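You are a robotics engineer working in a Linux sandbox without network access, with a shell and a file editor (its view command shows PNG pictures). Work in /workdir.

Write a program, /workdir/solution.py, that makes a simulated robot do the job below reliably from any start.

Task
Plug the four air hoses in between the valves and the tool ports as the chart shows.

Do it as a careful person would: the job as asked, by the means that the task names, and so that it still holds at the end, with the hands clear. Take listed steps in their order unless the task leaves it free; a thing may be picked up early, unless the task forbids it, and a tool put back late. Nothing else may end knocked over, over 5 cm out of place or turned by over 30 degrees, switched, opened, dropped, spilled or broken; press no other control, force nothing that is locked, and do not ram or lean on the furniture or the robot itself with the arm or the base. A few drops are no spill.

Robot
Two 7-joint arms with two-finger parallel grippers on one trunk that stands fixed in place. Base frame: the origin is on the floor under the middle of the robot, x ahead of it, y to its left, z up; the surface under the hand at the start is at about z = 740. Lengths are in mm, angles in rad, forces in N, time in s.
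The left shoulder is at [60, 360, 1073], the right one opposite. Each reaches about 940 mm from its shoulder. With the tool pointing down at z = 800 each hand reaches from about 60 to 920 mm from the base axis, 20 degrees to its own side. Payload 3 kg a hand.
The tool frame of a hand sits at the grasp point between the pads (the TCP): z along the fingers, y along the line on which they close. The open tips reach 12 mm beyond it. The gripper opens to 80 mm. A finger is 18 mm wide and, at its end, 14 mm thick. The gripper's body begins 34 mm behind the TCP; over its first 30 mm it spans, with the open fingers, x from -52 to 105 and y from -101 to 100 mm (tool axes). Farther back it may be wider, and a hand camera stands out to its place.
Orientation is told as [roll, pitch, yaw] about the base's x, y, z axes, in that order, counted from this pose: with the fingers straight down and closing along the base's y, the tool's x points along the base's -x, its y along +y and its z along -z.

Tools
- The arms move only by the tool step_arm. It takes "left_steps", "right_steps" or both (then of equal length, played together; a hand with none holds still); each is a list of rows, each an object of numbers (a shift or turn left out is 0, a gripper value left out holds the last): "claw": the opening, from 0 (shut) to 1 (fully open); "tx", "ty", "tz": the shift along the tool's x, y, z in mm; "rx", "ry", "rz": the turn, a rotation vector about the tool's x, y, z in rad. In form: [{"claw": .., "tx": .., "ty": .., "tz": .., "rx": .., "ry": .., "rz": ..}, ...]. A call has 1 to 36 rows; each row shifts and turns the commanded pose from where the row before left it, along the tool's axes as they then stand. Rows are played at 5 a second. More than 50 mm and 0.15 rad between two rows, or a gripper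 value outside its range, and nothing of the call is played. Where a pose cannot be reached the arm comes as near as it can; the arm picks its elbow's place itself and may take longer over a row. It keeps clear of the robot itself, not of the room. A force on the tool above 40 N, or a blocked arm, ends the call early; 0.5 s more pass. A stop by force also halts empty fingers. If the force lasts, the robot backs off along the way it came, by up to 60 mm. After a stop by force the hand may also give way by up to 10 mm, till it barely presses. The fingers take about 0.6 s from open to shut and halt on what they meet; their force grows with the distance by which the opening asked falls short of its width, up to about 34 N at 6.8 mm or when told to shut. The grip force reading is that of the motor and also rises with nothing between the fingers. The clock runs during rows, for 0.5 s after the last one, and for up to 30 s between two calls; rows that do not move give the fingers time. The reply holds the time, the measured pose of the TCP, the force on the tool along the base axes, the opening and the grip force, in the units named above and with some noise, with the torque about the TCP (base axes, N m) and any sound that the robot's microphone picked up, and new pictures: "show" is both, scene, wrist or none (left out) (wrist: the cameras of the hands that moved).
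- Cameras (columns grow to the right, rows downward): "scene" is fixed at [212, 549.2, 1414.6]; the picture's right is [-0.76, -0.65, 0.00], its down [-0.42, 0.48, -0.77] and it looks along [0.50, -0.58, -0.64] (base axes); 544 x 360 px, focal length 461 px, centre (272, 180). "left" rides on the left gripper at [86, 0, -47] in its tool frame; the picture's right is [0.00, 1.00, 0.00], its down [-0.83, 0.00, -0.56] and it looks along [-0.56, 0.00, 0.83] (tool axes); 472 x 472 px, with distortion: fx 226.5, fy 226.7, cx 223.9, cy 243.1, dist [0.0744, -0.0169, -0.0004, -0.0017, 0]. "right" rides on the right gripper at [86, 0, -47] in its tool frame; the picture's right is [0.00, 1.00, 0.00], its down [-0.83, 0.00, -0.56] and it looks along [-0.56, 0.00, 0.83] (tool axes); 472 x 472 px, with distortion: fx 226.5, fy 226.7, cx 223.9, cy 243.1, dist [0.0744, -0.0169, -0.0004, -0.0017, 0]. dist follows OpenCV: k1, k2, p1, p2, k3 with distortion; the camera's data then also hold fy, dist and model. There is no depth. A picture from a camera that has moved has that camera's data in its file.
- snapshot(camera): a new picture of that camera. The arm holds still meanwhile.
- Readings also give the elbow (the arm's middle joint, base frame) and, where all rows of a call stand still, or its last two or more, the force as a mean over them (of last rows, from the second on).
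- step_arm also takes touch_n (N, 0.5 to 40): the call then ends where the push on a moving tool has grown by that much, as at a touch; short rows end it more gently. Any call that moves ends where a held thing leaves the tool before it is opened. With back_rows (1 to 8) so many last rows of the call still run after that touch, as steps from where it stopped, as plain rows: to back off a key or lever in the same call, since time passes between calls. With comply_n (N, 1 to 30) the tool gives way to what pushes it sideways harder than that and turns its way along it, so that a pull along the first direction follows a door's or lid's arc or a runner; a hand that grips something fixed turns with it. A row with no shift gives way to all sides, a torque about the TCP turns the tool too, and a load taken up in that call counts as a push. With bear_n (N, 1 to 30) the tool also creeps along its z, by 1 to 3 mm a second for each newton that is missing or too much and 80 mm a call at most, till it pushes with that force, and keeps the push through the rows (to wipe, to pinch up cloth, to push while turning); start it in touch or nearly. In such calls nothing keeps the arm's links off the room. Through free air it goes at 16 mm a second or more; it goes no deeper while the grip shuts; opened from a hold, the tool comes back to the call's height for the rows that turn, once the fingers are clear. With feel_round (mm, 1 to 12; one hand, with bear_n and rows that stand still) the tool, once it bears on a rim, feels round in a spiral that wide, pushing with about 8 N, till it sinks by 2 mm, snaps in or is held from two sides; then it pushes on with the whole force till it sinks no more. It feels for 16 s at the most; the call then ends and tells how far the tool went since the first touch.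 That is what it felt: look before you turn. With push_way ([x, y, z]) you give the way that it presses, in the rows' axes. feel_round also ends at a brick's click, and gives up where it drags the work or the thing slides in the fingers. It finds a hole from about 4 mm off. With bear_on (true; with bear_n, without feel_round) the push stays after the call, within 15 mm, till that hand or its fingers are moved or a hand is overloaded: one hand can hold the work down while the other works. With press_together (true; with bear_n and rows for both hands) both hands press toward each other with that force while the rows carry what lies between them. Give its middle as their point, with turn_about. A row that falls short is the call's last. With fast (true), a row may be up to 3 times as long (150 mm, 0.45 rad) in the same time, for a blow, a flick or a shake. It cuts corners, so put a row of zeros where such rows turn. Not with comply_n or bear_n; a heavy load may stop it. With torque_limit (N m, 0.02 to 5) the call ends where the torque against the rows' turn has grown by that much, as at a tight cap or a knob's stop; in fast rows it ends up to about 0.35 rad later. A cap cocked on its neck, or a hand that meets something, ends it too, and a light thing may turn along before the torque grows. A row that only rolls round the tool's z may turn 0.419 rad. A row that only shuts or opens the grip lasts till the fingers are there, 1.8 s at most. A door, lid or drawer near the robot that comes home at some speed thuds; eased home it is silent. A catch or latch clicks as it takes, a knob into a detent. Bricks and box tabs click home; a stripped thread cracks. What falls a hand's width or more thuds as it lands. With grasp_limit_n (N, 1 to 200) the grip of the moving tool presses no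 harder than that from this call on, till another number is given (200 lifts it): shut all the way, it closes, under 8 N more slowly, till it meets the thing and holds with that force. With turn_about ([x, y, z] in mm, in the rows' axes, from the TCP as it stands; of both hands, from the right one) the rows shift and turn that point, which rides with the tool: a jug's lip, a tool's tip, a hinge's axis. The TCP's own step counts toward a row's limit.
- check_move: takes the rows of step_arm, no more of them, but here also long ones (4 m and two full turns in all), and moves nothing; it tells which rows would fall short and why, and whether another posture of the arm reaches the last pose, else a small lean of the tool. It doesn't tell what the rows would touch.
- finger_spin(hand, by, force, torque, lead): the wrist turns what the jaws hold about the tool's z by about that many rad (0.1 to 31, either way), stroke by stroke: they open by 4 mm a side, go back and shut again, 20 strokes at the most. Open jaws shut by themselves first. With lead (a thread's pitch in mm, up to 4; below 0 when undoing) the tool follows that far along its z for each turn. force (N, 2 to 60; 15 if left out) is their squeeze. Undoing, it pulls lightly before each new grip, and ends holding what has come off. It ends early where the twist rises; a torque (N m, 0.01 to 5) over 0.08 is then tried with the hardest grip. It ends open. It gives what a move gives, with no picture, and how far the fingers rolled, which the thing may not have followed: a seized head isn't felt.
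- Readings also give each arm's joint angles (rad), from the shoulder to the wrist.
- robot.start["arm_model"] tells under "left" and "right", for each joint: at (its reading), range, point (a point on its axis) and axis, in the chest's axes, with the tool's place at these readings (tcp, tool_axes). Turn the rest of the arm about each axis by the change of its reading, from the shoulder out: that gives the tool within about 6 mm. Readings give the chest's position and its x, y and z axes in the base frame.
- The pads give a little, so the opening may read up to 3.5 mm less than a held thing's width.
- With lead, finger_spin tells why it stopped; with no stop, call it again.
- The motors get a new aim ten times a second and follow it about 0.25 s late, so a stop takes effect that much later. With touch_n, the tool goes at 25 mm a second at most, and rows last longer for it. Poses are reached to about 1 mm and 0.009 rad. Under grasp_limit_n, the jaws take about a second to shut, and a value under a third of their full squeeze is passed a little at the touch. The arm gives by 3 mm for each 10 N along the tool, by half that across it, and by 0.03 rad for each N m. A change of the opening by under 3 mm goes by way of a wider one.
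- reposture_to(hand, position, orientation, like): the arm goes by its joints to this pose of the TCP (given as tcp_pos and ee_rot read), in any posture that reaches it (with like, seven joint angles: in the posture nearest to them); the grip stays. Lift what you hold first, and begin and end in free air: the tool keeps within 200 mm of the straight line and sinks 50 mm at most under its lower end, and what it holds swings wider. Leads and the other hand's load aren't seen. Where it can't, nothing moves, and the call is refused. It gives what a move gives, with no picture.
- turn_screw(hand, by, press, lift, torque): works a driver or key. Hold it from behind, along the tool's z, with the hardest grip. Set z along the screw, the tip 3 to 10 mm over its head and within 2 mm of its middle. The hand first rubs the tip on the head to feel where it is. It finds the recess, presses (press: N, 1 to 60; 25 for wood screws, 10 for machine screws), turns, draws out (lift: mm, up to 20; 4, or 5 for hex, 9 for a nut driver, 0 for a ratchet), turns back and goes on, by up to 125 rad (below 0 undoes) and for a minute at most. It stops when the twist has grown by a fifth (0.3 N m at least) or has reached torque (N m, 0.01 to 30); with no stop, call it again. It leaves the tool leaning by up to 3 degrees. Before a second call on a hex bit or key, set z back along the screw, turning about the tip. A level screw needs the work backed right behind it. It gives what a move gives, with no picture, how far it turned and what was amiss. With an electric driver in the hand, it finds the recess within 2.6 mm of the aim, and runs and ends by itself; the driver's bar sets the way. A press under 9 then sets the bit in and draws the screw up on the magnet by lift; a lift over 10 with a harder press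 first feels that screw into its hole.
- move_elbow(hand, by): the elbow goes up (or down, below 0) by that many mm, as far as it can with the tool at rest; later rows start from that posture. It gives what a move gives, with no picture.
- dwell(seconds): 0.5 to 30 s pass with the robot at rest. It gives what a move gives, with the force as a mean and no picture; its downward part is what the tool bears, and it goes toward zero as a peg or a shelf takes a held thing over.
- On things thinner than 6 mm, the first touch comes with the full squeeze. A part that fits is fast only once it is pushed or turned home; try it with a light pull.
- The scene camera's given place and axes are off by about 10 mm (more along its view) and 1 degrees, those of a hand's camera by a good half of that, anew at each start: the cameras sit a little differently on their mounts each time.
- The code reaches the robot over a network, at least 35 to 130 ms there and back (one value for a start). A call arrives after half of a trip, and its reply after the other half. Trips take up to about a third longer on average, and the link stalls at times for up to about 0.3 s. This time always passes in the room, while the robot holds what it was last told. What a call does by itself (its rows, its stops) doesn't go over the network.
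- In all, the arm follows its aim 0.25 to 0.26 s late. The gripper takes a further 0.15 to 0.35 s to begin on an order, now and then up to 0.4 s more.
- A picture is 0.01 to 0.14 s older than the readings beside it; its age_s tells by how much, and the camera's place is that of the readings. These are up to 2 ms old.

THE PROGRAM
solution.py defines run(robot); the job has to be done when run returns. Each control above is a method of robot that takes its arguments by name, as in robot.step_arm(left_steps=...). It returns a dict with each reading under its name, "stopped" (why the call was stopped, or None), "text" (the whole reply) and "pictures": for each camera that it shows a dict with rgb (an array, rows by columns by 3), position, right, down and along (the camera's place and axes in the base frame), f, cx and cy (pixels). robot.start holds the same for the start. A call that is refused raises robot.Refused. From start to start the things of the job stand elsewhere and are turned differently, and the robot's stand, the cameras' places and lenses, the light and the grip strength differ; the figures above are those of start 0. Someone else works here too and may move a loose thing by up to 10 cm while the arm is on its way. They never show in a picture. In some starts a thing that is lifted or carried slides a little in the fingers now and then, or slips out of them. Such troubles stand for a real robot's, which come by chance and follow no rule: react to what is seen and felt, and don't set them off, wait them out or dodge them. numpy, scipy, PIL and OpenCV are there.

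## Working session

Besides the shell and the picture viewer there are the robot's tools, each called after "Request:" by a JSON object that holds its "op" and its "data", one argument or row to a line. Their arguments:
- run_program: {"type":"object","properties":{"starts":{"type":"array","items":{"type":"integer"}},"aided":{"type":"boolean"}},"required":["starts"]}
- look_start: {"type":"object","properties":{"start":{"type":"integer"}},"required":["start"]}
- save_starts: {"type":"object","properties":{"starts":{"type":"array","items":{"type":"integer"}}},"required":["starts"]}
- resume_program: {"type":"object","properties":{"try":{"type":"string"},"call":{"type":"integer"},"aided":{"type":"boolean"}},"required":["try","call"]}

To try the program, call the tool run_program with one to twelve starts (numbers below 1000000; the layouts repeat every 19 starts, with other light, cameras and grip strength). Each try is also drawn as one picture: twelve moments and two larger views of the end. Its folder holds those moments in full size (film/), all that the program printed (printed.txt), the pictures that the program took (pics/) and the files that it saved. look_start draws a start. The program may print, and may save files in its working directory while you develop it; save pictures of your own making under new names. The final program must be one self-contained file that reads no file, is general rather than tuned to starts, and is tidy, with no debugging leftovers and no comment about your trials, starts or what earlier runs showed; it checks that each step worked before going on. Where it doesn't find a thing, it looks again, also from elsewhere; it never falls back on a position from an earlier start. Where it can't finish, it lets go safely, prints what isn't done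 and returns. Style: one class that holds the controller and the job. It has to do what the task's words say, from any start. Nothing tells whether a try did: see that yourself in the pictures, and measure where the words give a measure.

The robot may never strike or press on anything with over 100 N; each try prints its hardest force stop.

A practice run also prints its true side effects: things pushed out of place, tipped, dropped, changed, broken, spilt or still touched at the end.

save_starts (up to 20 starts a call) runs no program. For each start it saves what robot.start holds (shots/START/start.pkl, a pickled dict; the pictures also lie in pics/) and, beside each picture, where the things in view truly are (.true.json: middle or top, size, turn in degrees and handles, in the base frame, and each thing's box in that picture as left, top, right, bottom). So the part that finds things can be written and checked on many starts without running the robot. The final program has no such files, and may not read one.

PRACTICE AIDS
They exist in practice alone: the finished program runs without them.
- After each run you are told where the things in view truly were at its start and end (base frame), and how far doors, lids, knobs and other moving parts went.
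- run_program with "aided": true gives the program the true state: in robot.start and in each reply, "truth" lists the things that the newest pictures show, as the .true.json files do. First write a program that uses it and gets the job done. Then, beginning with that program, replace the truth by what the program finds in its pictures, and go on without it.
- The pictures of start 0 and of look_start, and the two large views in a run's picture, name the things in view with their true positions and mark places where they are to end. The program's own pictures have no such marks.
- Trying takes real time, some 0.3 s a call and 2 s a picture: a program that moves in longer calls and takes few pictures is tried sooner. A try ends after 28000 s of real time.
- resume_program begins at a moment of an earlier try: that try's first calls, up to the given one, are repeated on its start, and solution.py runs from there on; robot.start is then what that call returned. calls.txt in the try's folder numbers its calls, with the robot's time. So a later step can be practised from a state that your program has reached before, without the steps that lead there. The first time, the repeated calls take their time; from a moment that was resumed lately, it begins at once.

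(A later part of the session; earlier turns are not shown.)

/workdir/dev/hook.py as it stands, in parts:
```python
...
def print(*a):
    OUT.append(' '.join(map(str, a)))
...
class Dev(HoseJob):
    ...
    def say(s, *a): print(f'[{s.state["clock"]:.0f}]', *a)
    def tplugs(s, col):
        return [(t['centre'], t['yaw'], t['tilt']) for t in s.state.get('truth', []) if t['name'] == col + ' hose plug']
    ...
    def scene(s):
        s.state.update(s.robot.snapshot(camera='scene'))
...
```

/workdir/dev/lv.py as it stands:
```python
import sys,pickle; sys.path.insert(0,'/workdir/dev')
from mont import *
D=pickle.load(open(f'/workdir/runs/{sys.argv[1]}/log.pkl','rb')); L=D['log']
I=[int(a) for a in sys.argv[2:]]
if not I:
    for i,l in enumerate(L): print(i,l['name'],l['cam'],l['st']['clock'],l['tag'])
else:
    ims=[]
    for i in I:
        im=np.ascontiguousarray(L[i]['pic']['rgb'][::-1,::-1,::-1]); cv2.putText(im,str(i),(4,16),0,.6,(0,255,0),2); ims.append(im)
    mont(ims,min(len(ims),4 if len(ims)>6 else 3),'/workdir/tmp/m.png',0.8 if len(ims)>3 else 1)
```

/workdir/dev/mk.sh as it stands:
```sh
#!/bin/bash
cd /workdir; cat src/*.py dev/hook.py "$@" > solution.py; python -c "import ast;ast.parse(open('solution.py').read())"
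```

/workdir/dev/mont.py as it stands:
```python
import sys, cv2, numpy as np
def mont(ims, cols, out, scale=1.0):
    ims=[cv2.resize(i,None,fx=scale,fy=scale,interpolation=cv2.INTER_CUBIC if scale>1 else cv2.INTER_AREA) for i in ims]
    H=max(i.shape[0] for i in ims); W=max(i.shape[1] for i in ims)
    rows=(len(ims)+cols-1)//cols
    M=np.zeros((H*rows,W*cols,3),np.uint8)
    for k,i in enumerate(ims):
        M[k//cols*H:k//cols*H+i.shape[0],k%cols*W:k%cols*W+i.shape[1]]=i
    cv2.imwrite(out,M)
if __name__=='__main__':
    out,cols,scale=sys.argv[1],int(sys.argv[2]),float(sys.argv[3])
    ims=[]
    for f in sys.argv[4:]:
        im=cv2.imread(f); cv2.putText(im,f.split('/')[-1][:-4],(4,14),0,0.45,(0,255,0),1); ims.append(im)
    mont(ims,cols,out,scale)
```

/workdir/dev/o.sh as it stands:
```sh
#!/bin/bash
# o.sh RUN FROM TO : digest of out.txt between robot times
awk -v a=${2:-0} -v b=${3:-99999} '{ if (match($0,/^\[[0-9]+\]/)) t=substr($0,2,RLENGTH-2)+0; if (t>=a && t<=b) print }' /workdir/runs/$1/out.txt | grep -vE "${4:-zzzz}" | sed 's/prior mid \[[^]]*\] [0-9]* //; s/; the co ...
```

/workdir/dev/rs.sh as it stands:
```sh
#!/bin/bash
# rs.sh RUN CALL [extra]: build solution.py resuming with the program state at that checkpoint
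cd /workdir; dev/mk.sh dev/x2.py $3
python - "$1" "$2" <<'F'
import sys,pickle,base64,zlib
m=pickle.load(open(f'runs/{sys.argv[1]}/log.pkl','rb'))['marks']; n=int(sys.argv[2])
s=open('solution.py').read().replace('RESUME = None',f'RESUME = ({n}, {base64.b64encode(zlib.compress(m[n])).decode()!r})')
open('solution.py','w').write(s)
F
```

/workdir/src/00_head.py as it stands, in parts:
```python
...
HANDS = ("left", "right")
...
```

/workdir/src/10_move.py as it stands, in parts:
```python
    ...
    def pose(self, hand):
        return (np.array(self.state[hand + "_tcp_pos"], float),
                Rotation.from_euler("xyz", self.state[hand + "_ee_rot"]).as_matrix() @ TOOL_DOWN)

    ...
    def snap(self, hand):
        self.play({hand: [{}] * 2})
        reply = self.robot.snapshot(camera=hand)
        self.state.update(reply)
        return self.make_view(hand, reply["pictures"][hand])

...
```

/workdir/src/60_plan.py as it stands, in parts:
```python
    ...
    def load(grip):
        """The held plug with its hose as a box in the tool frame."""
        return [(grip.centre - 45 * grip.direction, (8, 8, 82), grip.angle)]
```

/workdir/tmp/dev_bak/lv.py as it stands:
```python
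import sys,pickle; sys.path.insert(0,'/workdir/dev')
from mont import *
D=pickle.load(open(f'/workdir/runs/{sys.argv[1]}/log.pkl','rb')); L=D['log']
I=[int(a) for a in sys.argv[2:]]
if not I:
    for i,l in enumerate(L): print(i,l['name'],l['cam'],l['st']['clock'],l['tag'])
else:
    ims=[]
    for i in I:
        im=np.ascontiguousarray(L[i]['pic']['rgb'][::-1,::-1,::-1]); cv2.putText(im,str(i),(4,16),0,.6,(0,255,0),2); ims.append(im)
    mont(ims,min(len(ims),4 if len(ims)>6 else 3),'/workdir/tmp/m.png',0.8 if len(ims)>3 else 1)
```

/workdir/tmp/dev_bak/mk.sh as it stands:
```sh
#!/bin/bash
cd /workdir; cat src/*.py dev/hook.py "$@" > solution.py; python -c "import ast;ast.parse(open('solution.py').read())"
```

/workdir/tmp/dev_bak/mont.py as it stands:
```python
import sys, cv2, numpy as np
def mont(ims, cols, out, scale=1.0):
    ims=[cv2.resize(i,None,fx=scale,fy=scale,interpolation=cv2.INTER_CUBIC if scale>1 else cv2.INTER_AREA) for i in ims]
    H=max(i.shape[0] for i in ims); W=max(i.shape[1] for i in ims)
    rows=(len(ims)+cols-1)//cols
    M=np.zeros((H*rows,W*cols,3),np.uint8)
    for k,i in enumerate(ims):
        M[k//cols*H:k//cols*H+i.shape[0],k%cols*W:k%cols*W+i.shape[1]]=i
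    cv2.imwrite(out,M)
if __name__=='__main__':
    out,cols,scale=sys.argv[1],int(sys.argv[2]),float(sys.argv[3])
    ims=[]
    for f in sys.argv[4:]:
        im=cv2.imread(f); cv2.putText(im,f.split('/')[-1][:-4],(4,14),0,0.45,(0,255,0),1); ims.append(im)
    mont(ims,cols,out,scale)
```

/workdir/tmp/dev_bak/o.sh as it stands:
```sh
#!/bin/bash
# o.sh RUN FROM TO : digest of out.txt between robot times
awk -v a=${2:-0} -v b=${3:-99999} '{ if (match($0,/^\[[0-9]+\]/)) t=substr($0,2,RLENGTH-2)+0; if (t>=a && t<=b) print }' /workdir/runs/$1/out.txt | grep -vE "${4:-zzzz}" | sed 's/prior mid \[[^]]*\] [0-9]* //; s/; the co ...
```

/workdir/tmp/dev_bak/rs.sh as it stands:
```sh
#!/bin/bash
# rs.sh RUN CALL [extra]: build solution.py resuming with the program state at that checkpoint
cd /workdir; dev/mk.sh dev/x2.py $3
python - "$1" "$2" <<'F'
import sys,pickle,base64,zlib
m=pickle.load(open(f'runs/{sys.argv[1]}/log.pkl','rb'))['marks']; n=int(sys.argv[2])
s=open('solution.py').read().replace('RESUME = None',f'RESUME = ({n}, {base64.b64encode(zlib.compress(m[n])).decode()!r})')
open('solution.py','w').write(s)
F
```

```bash
cd /workdir; rm -rf src_H5; cp -r src src_H5; X="File|\^|~|==|bear_n|held #|RECOVER|plug_in"; dev/o.sh 040_start35 480 600 "$X|unreachable [a-z]" | head -14;  dev/o.sh 040_start35 594 596 "$X" | grep unreach | head -4; echo; dev/o.sh 040_start20 480 800 "$X|unreachable [a-z]" | head -32; echo; dev/o.sh 040_start21 500 780 "$X|unreachable [a-z]" | head -30
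```

```text
[492] hanging [ 715. 293. 1141.] waited 5 #[44, 45, 46] off [-49. 4. -4.] [667. 200. 955.] dir 82 20 0.63 [([667, 201, 955], 20)]
[492] take right yellow [662. 189. 969.] az 225 tilt 66 w 36 angle 48 behind 0 cost 1
[515] SLIP {'left': (array([ 669.2, 120.4, 1085.6]), 0, [-0.6, -1.1, -0.5]), 'right': (array([ 729.3, -38.4, 1086.2]), 14.8, [1.4, -1.8, -0.8])} stopped in row 26 (left h
Trouble: the yellow plug slipped in the left hand
[559] hanging [ 715. -396. 1139.] waited 5 #[50, 51] off [ 7. -16. -52.] [ 723. -314. 905.] dir 277 22 0.58 [([723, -313, 904], 22)]
[559] take left yellow [ 716. -305. 920.] az 169 tilt 61 w 36 angle 48 behind 0 cost 2.4
Trouble: no way was found for the yellow hose
Trouble: no way was found for the yellow hose
Trouble: no way was found for the yellow hose
Trouble: no way was found for the yellow hose
Trouble: no way was found for the yellow hose
Trouble: no way was found for the yellow hose
 self.work()
 self.attempt(self.recover)

[497] hanging [ 714. 295. 1141.] waited 5 #[50, 51, 52] off [-69. 20. -26.] [644. 215. 932.] dir 107 13 0.65 [([645, 217, 932], 13)]
[497] take right yellow [641. 207. 948.] az 225 tilt 55 w 36 angle 48 behind 0 cost 0.8
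Trouble: the fingers missed the yellow plug
[530] hanging [ 714. 295. 1140.] waited 5 #[55, 56, 57] off [-69. 21. -26.] [645. 216. 932.] dir 104 13 0.59 [([645, 217, 932], 13)]
[530] take right yellow [642. 207. 948.] az 236 tilt 58 w 36 angle 48 behind 0 cost 1
Trouble: the fingers missed the yellow plug
[567] hanging [ 714. 295. 1140.] waited 5 #[60, 61, 62] off [-69. 21. -26.] [644. 216. 932.] dir 107 13 0.6 [([644, 217, 932], 13)]
[567] take right yellow [642. 207. 948.] az 235 tilt 57 w 36 angle 48 behind 0 cost 1.1
Trouble: the fingers missed the yellow plug
[628] scan left 320 True [64, 65] {'red>yel': 0, 'yel>red': 0} red 724,265,748/180/0.64 723,321,748/181/0.64 yellow 613,292,748/67/0.58
[628] take left yellow [613. 289. 755.] az 68 tilt 42 w 36 angle 48 behind 0 cost 11.6
[676] hanging [ 714. 295. 1139.] waited 9 #[69, 70, 71] off [ -5. 3. -49.] [709. 198. 908.] dir 87 9 0.62 [([709, 199, 908], 9)]
[676] take right yellow [703. 193. 924.] az 207 tilt 53 w 36 angle 48 behind 0 cost 2.4
[705] carried left [(('valve', 2), 170), (('port', 3), 280)] gap 61
[731] SEATED ('valve', 2) True [796]
[764] SEATED ('port', 3) True [796]
[780] scan left 320 True [75, 76] {} red 724,265,748/181/0.69 723,321,747/181/0.68
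[780] take left red [727. 322. 755.] az 182 tilt 42 w 36 angle 48 behind 0 cost 11.4 unreachable
[780] take left red [728. 265. 755.] az 182 tilt 42 w 36 angle 48 behind 0 cost 12.1 unreachable
[780] take left red [727. 322. 755.] az 182 tilt 42 w 26 angle 48 behind 0 cost 12.2 unreachable
[780] take left red [728. 265. 755.] az 182 tilt 42 w 26 angle 48 behind 0 cost 12.9 unreachable
[780] take left red [727. 322. 753.] az 182 tilt 0 w 36 angle 90 behind 0 cost 13.5
[800] SLIP {'left': (array([723.9, 321.8, 834.8]), 0, [0.5, -0.1, 0.6])} stopped in row 12 (left hand): the held thing left the tool
Trouble: the red plug slipped in the left hand

[517] scan left 320 True [49, 50] {'red>yel': 0, 'yel>red': 0} red 634,247,748/190/0.80 624,302,748/190/0.78 yellow 689,161,748/162/0.76 709,212,747/162/0.69
[517] take left yellow [713. 212. 755.] az 163 tilt 40 w 36 angle 48 behind 0 cost 10.3 unreachable
[517] take left yellow [692. 160. 755.] az 162 tilt 38 w 36 angle 48 behind 0 cost 11 unreachable
[517] take left yellow [713. 212. 755.] az 163 tilt 40 w 26 angle 48 behind 0 cost 11.1 unreachable
[517] take left red [628. 303. 755.] az 190 tilt 42 w 36 angle 48 behind 0 cost 11.2
[566] hanging [ 713. 295. 1141.] waited 9 #[54, 55, 56] off [-51. 6. -5.] [662. 202. 954.] dir 85 20 0.78 [([663, 202, 954], 20)]
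[566] take right red [657. 192. 968.] az 225 tilt 65 w 36 angle 48 behind 0 cost 0.9
[592] carried right [(('port', 0), 90), (('valve', 1), 190)] gap 54
[610] SEATED ('valve', 1) True [796]
[640] SEATED ('port', 0) True [796]
[649] scan left 320 True [60, 61] {} yellow 689,161,747/163/0.75 709,212,747/162/0.69
[649] take left yellow [713. 212. 755.] az 162 tilt 42 w 36 angle 48 behind 0 cost 10.7 unreachable
[649] take left yellow [713. 212. 755.] az 162 tilt 42 w 26 angle 48 behind 0 cost 11.5 unreachable
[649] take left yellow [713. 212. 752.] az 162 tilt 0 w 36 angle 90 behind 0 cost 12.5
[693] hanging [ 713. 294. 1140.] waited 5 #[64, 65, 66] off [-53. 8. -4.] [660. 204. 954.] dir 84 19 0.73 [([661, 204, 954], 20)]
[693] take right yellow [656. 194. 968.] az 225 tilt 65 w 36 angle 48 behind 0 cost 0.8
[711] SLIP {'right': (array([ 643. , 184.1, 1130.6]), 0.1, [0, -0.2, -0.5]), 'left': (array([ 723.5, 323.9, 1090.8]), 14.8, [-0.5, -0.5, -0.8])} None snap
Trouble: the yellow plug slipped in the right hand
[741] hanging [ 723. 323. 1090.] waited 17 #[72, 73, 74] off [-65. 36. 17.] [661. 257. 971.] dir 48 17 0.69 [([662, 256, 972], 15)]
[741] take right yellow [654. 248. 986.] az 232 tilt 65 w 36 angle 48 behind 0 cost 1.1
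[764] handed over {'left': array([ 722., 375., 1108.]), 'right': array([ 641., 185., 1130.])}
[777] hanging [ 641. 185. 1130.] waited 5 #[77, 78, 79] off [ 3. -50. -1.] [ 717. 209. 1032.] dir 203 15 0.75 [([717, 209, 1032], 15)]
[777] take left yellow [ 724. 216. 1047.] az 65 tilt 60 w 36 angle 48 behind 0 cost 2.6 unreachable
```

```bash
cd /workdir && grep unreachable runs/040_start35/out.txt | tail -32 | cut -c1-250 | sed 's/  */ /g' | sort | uniq -c | sort -rn | head -5; X="File|\^|~|==|bear_n|held #|RECOVER|plug_in"; dev/o.sh 040_start21 777 860 "$X" | cut -c1-200 | head -24; python dev/lv.py 040_start20 53 58 63; python - <<'E'
import pickle,numpy as np
L=pickle.load(open('/workdir/runs/040_start20/log.pkl','rb'))['log']
for i in (53,58,63):
    l=L[i]; print(i,l['name'][:6],l['st']['clock'],l['st']['right_width'],l['st']['right_tcp_pos'],[(t['centre'],t['tilt']) for t in l['st']['truth'] if t['name']=='yellow hose plug'])
E
grep -A1 "missed" runs/040_start20/out.txt | grep RECOVER
```

```text
     25 [575] unreachable left: row 6 (row 6: the arm is stretched; short by 27.0 mm and 0.07 rad; another posture of the arm reaches the last pose) of 22
      7 [575] unreachable left: row 6 (row 6: the arm is stretched; short by 27.0 mm and 0.07 rad; another posture of the arm reaches the last pose) of 21
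[777] hanging [ 641. 185. 1130.] waited 5 #[77, 78, 79] off [ 3. -50. -1.] [ 717. 209. 1032.] dir 203 15 0.75 [([717, 209, 1032], 15)]
[777] take left yellow [ 724. 216. 1047.] az 65 tilt 60 w 36 angle 48 behind 0 cost 2.6 unreachable
[802] hanging [ 618. 254. 1074.] waited 5 #[81, 82, 83] off [-0. -1. -1.] [694. 278. 976.] dir 203 15 0.83 [([695, 278, 976], 15)]
[802] take left yellow [701. 285. 991.] az 65 tilt 60 w 36 angle 48 behind 0 cost 2.7
[822] left {} [ 650.9 106.5 1120. ] F [0.3, 2.3, 5.7] the force on the tool passed its limit at 41 N (the readings are from after the
Trouble: the left hand did not get to its goal (stopped in row 29 (left hand): the force on the tool passed its limit at 41 N (the readings are from after the stop)
[830] carried right [(('valve', 2), 180), (('port', 3), 260)] gap 76
[853] SEATED ('port', 3) True [796]
53 drift/ 505.7 36.0 [618.0, 171.7, 976.6] [([714.0, 301.0, 1124.0], 51), ([645.0, 217.0, 932.0], 13)]
58 drift/ 540.3 36.2 [625.2, 168.5, 974.8] [([714.0, 302.0, 1124.0], 51), ([645.0, 217.0, 932.0], 13)]
63 drift/ 576.4 36.1 [623.7, 168.2, 974.9] [([714.0, 302.0, 1124.0], 51), ([644.0, 217.0, 932.0], 13)]
[511] RECOVER {'left': 15.2, 'right': 0.0}
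[548] RECOVER {'left': 15.2, 'right': 0.1}
[582] RECOVER {'left': 15.2, 'right': 0.3}
```

View /workdir/tmp/m.png

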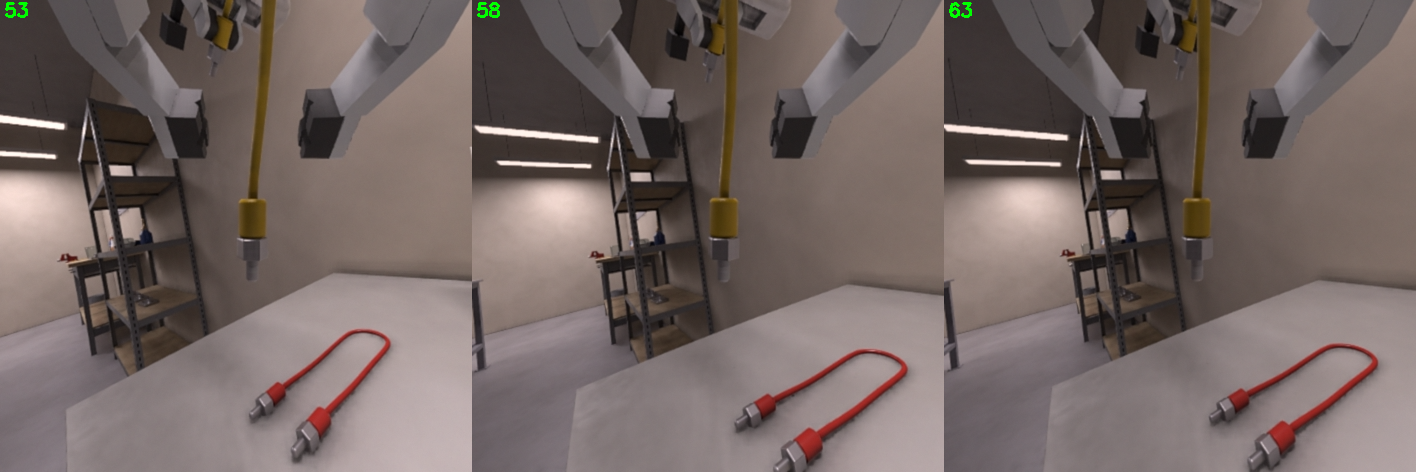

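```bash
cd /workdir && grep "==" runs/040_start20/out.txt | sed -n 9,14p; cat > dev/x4.py <<'E'

_so = Dev.set_opening
def so(s, hand, w):
    if w == 0:
        for h in HANDS: s.snap(h)
        s.scene(); s.log.append(dict(name='scene', cam='scene', pic=s.state['pictures']['scene'], st={}, tag=''))
        s.say('at grasp', s.pose(hand)[0], s.tplugs(s.colour), s.state[hand + '_contact_force'])
        _so(s, hand, w); s.say('width', s.state[hand + '_width']); raise RuntimeError('done')
    return _so(s, hand, w)
Dev.set_opening = so
E
ls runs/040_start21/film runs/040_start21/pics | head -30; grep -E "^[0-9]+ 8[12][0-9]\." runs/040_start21/calls.txt
```

```text
[362] == blue held ['left', 'right'] seated 2 call 281
[394] == blue held ['right'] seated 3 call 296
[430] == blue held [] seated 4 call 316
[467] == yellow held ['left'] seated 4 call 356
[517] == yellow held ['left'] seated 4 call 388
[552] == yellow held ['left'] seated 4 call 418
runs/040_start21/film:
00_0s.png
01_41s.png
02_89s.png
03_130s.png
04_195s.png
05_276s.png
06_399s.png
07_523s.png
08_640s.png
09_750s.png
10_853s.png
11_916s.png

runs/040_start21/pics:
000_left.json
000_left.png
000_right.json
000_right.png
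000_scene.json
000_scene.png
010_left.json
010_left.png
015_left.json
015_left.png
021_left.json
021_left.png
027_left.json
027_left.png
038_right.json
625 810.7 s step_arm
626 811.6 s step_arm
627 812.8 s step_arm
628 813.5 s step_arm
629 814.9 s step_arm
630 815.5 s check_move
631 822.2 s step_arm
632 822.3 s snapshot
633 822.9 s check_move
634 826.2 s step_arm
```

```bash
cd /workdir && dev/rs.sh 040_start20 356 dev/x4.py; ls runs/040_start21/pics | grep -E "^6[23]"
```

```text
625_scene.json
625_scene.png
627_right.json
627_right.png
630_right.json
630_right.png
635_left.json
635_left.png
```

Request:
{"op": "resume_program", "data": {
  "try": "040_start20",
  "call": 356,
  "aided": true
}}

```text
start 20: the program ran to its end; ended at 521 s after 39 calls; force stops 0; side effects: ah yellow a is still touched; ah yellow hose is still touched; picture: runs/041_start20/film.png
truly, at the start (base frame, mm): blue air hose middle [811.0, -454.0, 744.0]; blue hose plug middle [710.0, -380.0, 748.0], turned -114.0 degrees; blue hose plug middle [689.0, -432.0, 748.0], turned -113.0 degrees; red air hose middle [833.0, 295.0, 744.0]; red hose plug middle [711.0, 322.0, 748.0], turned -90.0 degrees; red hose plug middle [712.0, 266.0, 748.0], turned -89.0 degrees; yellow air hose middle [749.0, 221.0, 744.0]; yellow hose plug middle [622.0, 199.0, 748.0], turned -56.0 degrees; yellow hose plug middle [653.0, 153.0, 748.0], turned -56.0 degrees; black air hose middle [780.0, -354.0, 744.0]; black hose plug middle [693.0, -266.0, 748.0], turned -122.0 degrees; black hose plug middle [662.0, -312.0, 748.0], turned -122.0 degrees
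truly, at the end (base frame, mm): blue air hose middle [712.0, 18.0, 911.0]; blue hose plug middle [763.0, -12.0, 796.0], turned -74.0 degrees; blue hose plug middle [652.0, 40.0, 796.0], turned -125.0 degrees; red air hose middle [833.0, 295.0, 744.0]; red hose plug middle [711.0, 322.0, 748.0], turned -90.0 degrees; red hose plug middle [712.0, 266.0, 748.0], turned -89.0 degrees; yellow air hose middle [660.0, 184.0, 1088.0]; yellow hose plug middle [713.0, 302.0, 1125.0], turned 180.0 degrees; yellow hose plug middle [653.0, 231.0, 934.0], turned -138.0 degrees; black air hose middle [715.0, -114.0, 910.0]; black hose plug middle [764.0, -88.0, 796.0], turned -69.0 degrees; black hose plug middle [652.0, -140.0, 796.0], turned -22.0 degrees
seated 4 ['                                            ^^^^^^^^^^^^^^^^^^^^^^^^^^\nRuntimeError: done\n', 'real 62 calls 19 checks 4 views 9']
```

```bash
cd /workdir && dev/o.sh 041_start20 0 900 "File|\^|~|==" | head -8; python - <<'E'
import sys,pickle; sys.path.insert(0,'/workdir/dev')
from mont import *
L=pickle.load(open('/workdir/runs/041_start20/log.pkl','rb'))['log']
ims=[np.ascontiguousarray(L[i]['pic']['rgb'][::-1,::-1,::-1]) for i in (2,3,-3,-2)]
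f=lambda im:cv2.copyMakeBorder(im[:,:472],0,112,0,0,0)
ims+=[f(np.ascontiguousarray(L[-1]['pic']['rgb'][...,::-1])), f(cv2.imread('/workdir/runs/040_start21/pics/625_scene.png'))]
mont(ims,3,'/workdir/tmp/m.png',0.9)
E
```

```text
[501] hanging [ 713. 295. 1141.] waited 9 #[2, 3, 4] off [-69. 21. -25.] [643. 216. 934.] dir 104 13 0.62 [([643, 217, 933], 13)]
[501] take right yellow [639. 207. 949.] az 225 tilt 56 w 36 angle 48 behind 0 cost 0.8
[518] at grasp [639.2 207. 948.9] [([713, 302, 1125], 180, 51), ([653, 231, 934], -138, 15)] [0.4, -0.2, -0.2]
[520] width 0.2
 s.say(*msg); n = len(OUT) - 1; ok = super().take(hand, o)
 width = self.set_opening(hand, 0)
 _so(s, hand, w); s.say('width', s.state[hand + '_width']); raise RuntimeError('done')
RuntimeError: done
```

View /workdir/tmp/m.png

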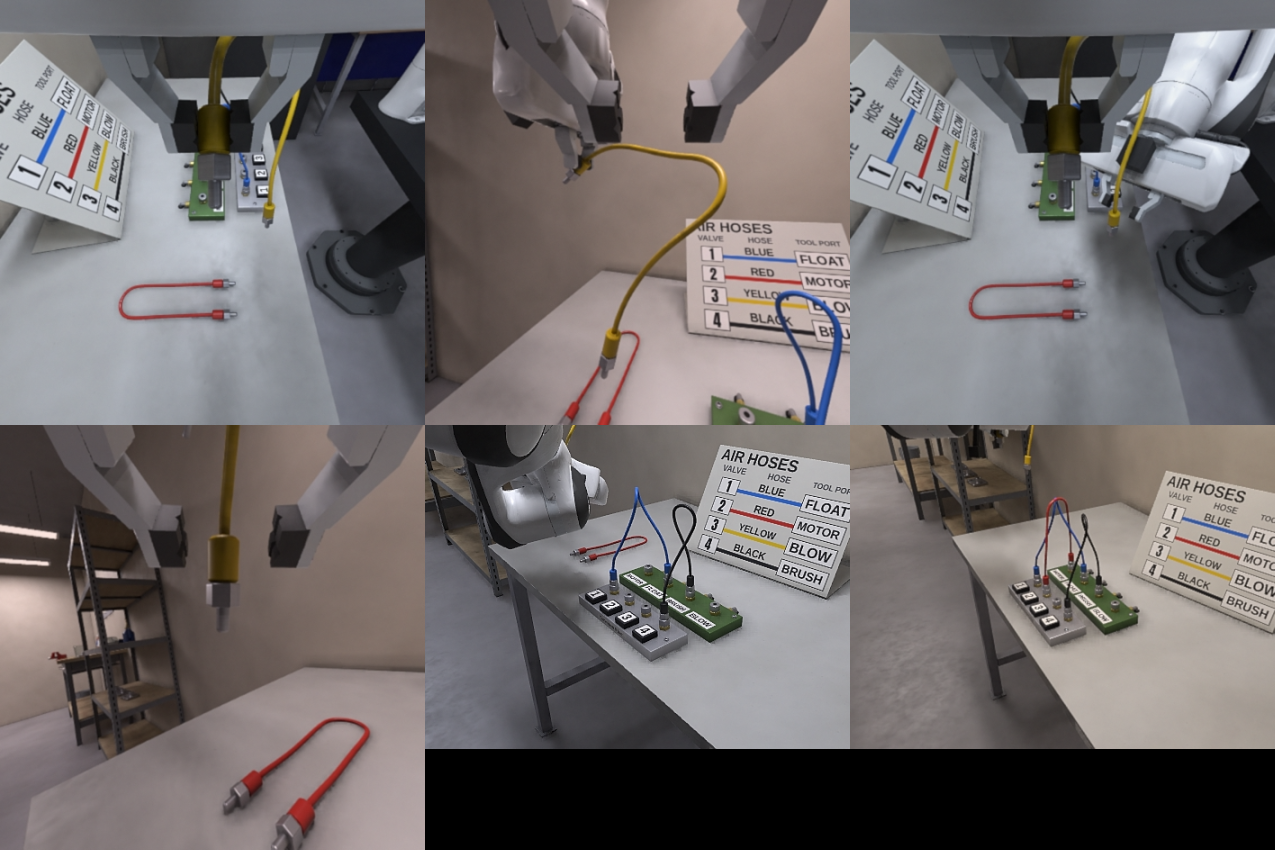

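```bash
cd /workdir && ls && ls src dev tmp | head -100 && wc -l src/*.py && cat dev/mk.sh dev/rs.sh dev/o.sh dev/x2.py
```

```text
dev
pics
runs
shots
solution.py
src
src_H1
src_H2
src_H3
src_H4
src_H5
src_R3
src_S
start0
tmp
dev:
base.py
e1.py
e2.py
e3.py
e4.py
e5.py
e6.py
e7.py
e8.py
e9.py
hook.py
ik.py
lint.py
lv.py
mk.sh
mont.py
o.sh
off.py
rs.sh
vis0.py
x1.py
x2.py
x3.py
x4.py

src:
00_head.py
10_move.py
20_cam.py
30_survey.py
40_plug.py
50_hands.py
55_table.py
60_plan.py
70_job.py

tmp:
70_job_S.py
a.png
b.png
cal0.pkl
cal012.pkl
dev_bak
e1.py
e1b.py
e2.py
e3.py
e4.py
e5.py
ed.py
h.png
m.png
m0.png
m1.png
m2.png
m3.png
main.py
scene_a.png
scene_b.png
src_bak
t.py
t1.py
t10.py
t11.py
t12.py
t13.py
t14.py
t2.py
t3.py
t4.py
t5.py
t6.py
t7.py
t9.py
v1.py
v2.py
v3.py
  127 src/00_head.py
  268 src/10_move.py
   73 src/20_cam.py
  233 src/30_survey.py
  151 src/40_plug.py
  144 src/50_hands.py
   63 src/55_table.py
  193 src/60_plan.py
  114 src/70_job.py
 1366 total
#!/bin/bash
cd /workdir; cat src/*.py dev/hook.py "$@" > solution.py; python -c "import ast;ast.parse(open('solution.py').read())"
#!/bin/bash
# rs.sh RUN CALL [extra]: build solution.py resuming with the program state at that checkpoint
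cd /workdir; dev/mk.sh dev/x2.py $3
python - "$1" "$2" <<'F'
import sys,pickle,base64,zlib
m=pickle.load(open(f'runs/{sys.argv[1]}/log.pkl','rb'))['marks']; n=int(sys.argv[2])
s=open('solution.py').read().replace('RESUME = None',f'RESUME = ({n}, {base64.b64encode(zlib.compress(m[n])).decode()!r})')
open('solution.py','w').write(s)
F
#!/bin/bash
# o.sh RUN FROM TO : digest of out.txt between robot times
awk -v a=${2:-0} -v b=${3:-99999} '{ if (match($0,/^\[[0-9]+\]/)) t=substr($0,2,RLENGTH-2)+0; if (t>=a && t<=b) print }' /workdir/runs/$1/out.txt | grep -vE "${4:-zzzz}" | sed 's/prior mid \[[^]]*\] [0-9]* //; s/; the commanded.*//; s/it sank and bears again.*/sank/; s/the force on the tool changed by as much as was asked/touch/; s/\.0\b//g; s/  */ /g' | cut -c1-170
    def scan(s, hand, y, colours, lying=True):
        V, F = super().scan(hand, y, colours, lying)
        cov = {a[:3] + '>' + b[:3]: sum(s.covers(v, a, b) for v in V) for a in F for b in F if a != b}
        s.say('scan', hand, y, lying, [v.index for v in V], cov, ' '.join(c + ' ' + ' '.join('%d,%d,%d/%d/%.2f' % (*p.centre, s.bearing(p.direction), p.score) for p in P) for c, P in F.items()))
        return V, F
    def take(s, hand, o):
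        t = s.state['clock']; msg = ('take', hand, o.plug.colour, o.pose[0].round(), 'az', round(s.azimuth(o.pose[1])), 'tilt', round(np.degrees(np.arccos(-o.pose[1][2, 2]))), 'w', o.width, 'angle', o.angle, 'behind', round(o.plug.behind), 'cost', round(getattr(o, 'cost', 0), 1))
        s.say(*msg); n = len(OUT) - 1; ok = super().take(hand, o)
        if not ok: OUT[n] += ' unreachable'
        return ok
    def settle(s, holder):
        t = s.state['clock']; v = super().settle(holder); s.waited = round(s.state['clock'] - t); return v
    def hanging_end(s, holder, target, facing):
        n = len(s.log); p = super().hanging_end(holder, target, facing); T = s.tplugs(s.colour)
        if p: s.say('hanging', s.pose(holder)[0].round(), f'waited {s.waited} #{[v.index for v in p.views]} off {(p.centre - target.centre).round()}', (p.centre + 13.5 * p.direction).round(), 'dir', round(s.bearing(p.direction)), round(np.degrees(np.arccos(-p.direction[2]))), round(p.score, 2), [(t[0], t[2]) for t in T if np.linalg.norm(t[0] - s.pose(holder)[0]) > 40])
        else: s.say('hanging NOT FOUND', s.pose(holder)[0].round(), n, len(s.log), T)
        return p
    def hand_over(s, giver):
        super().hand_over(giver); s.say('handed over', {h: s.pose(h)[0].round() for h in HANDS}); s.scene()
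    def carry(s, colour):
        f = super().carry(colour)
        s.say('carried', f, [(s.grip[h].key, int(s.grip[h].azimuth)) for h in HANDS], 'gap', round(s.between(*map(s.pose, HANDS)))); return f
    def inspect(s):
        n = len(s.log); seated = dict(s.seated); s.views = []; super().inspect()
        s.say('inspect', n, len(s.log), ' '.join(c[:3] + ':%.2f/%.1f' % (sc[:12].max(), sc.argmax() / 2 - 2) for k, c in seated.items() for sc in [s.plug_score(s.views, c, s.socket(*k) + np.outer(TIP - STEM + np.arange(-2, 12, 0.5), UP), np.tile(-UP, (28, 1)), 1.0)]))
    def unplug(s, colour):
        s.say('unplug', colour); super().unplug(colour); s.scene()
    def plug_in(s, hand, key, az):
        s.say('plug_in', hand, key, az); super().plug_in(hand, key, az); s.scene()
        T = s.tplugs(s.colour); m = s.socket(*key)
        s.say('SEATED', key, s.snapped, [t[0][2] for t in T if np.linalg.norm(t[0] - m) < 30])
    def recover(s):
        s.say('RECOVER', {h: s.state[h + '_width'] for h in HANDS}); s.scene()
        s.count = getattr(s, 'count', 0) + 1
        if s.count > LIMIT: raise RuntimeError('too many')
        super().recover()
    def advance(s, colours):
        s.check(f'{s.colour} held {list(s.grip)} seated {len(s.seated)}')
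        if s.state['clock'] > 2600: raise RuntimeError('too long')
        super().advance(colours)


def run(robot):
    s = Dev(robot)
    try:
        s.prepare = (lambda: 0) if RESUME else s.prepare; s.run(); s.say('END')
    except Exception:
        print(traceback.format_exc()[-500:])
    s.scene(); s.dump(); open('out.txt', 'w').write('\n'.join(OUT) + '\n')
    builtins.print('seated', len(s.seated), [l[9:70] if l.startswith('Trouble') else l[-90:] for l in OUT if l.startswith(('Trouble', 'Not ', 'A ', 'real')) or 'Error' in l])
```

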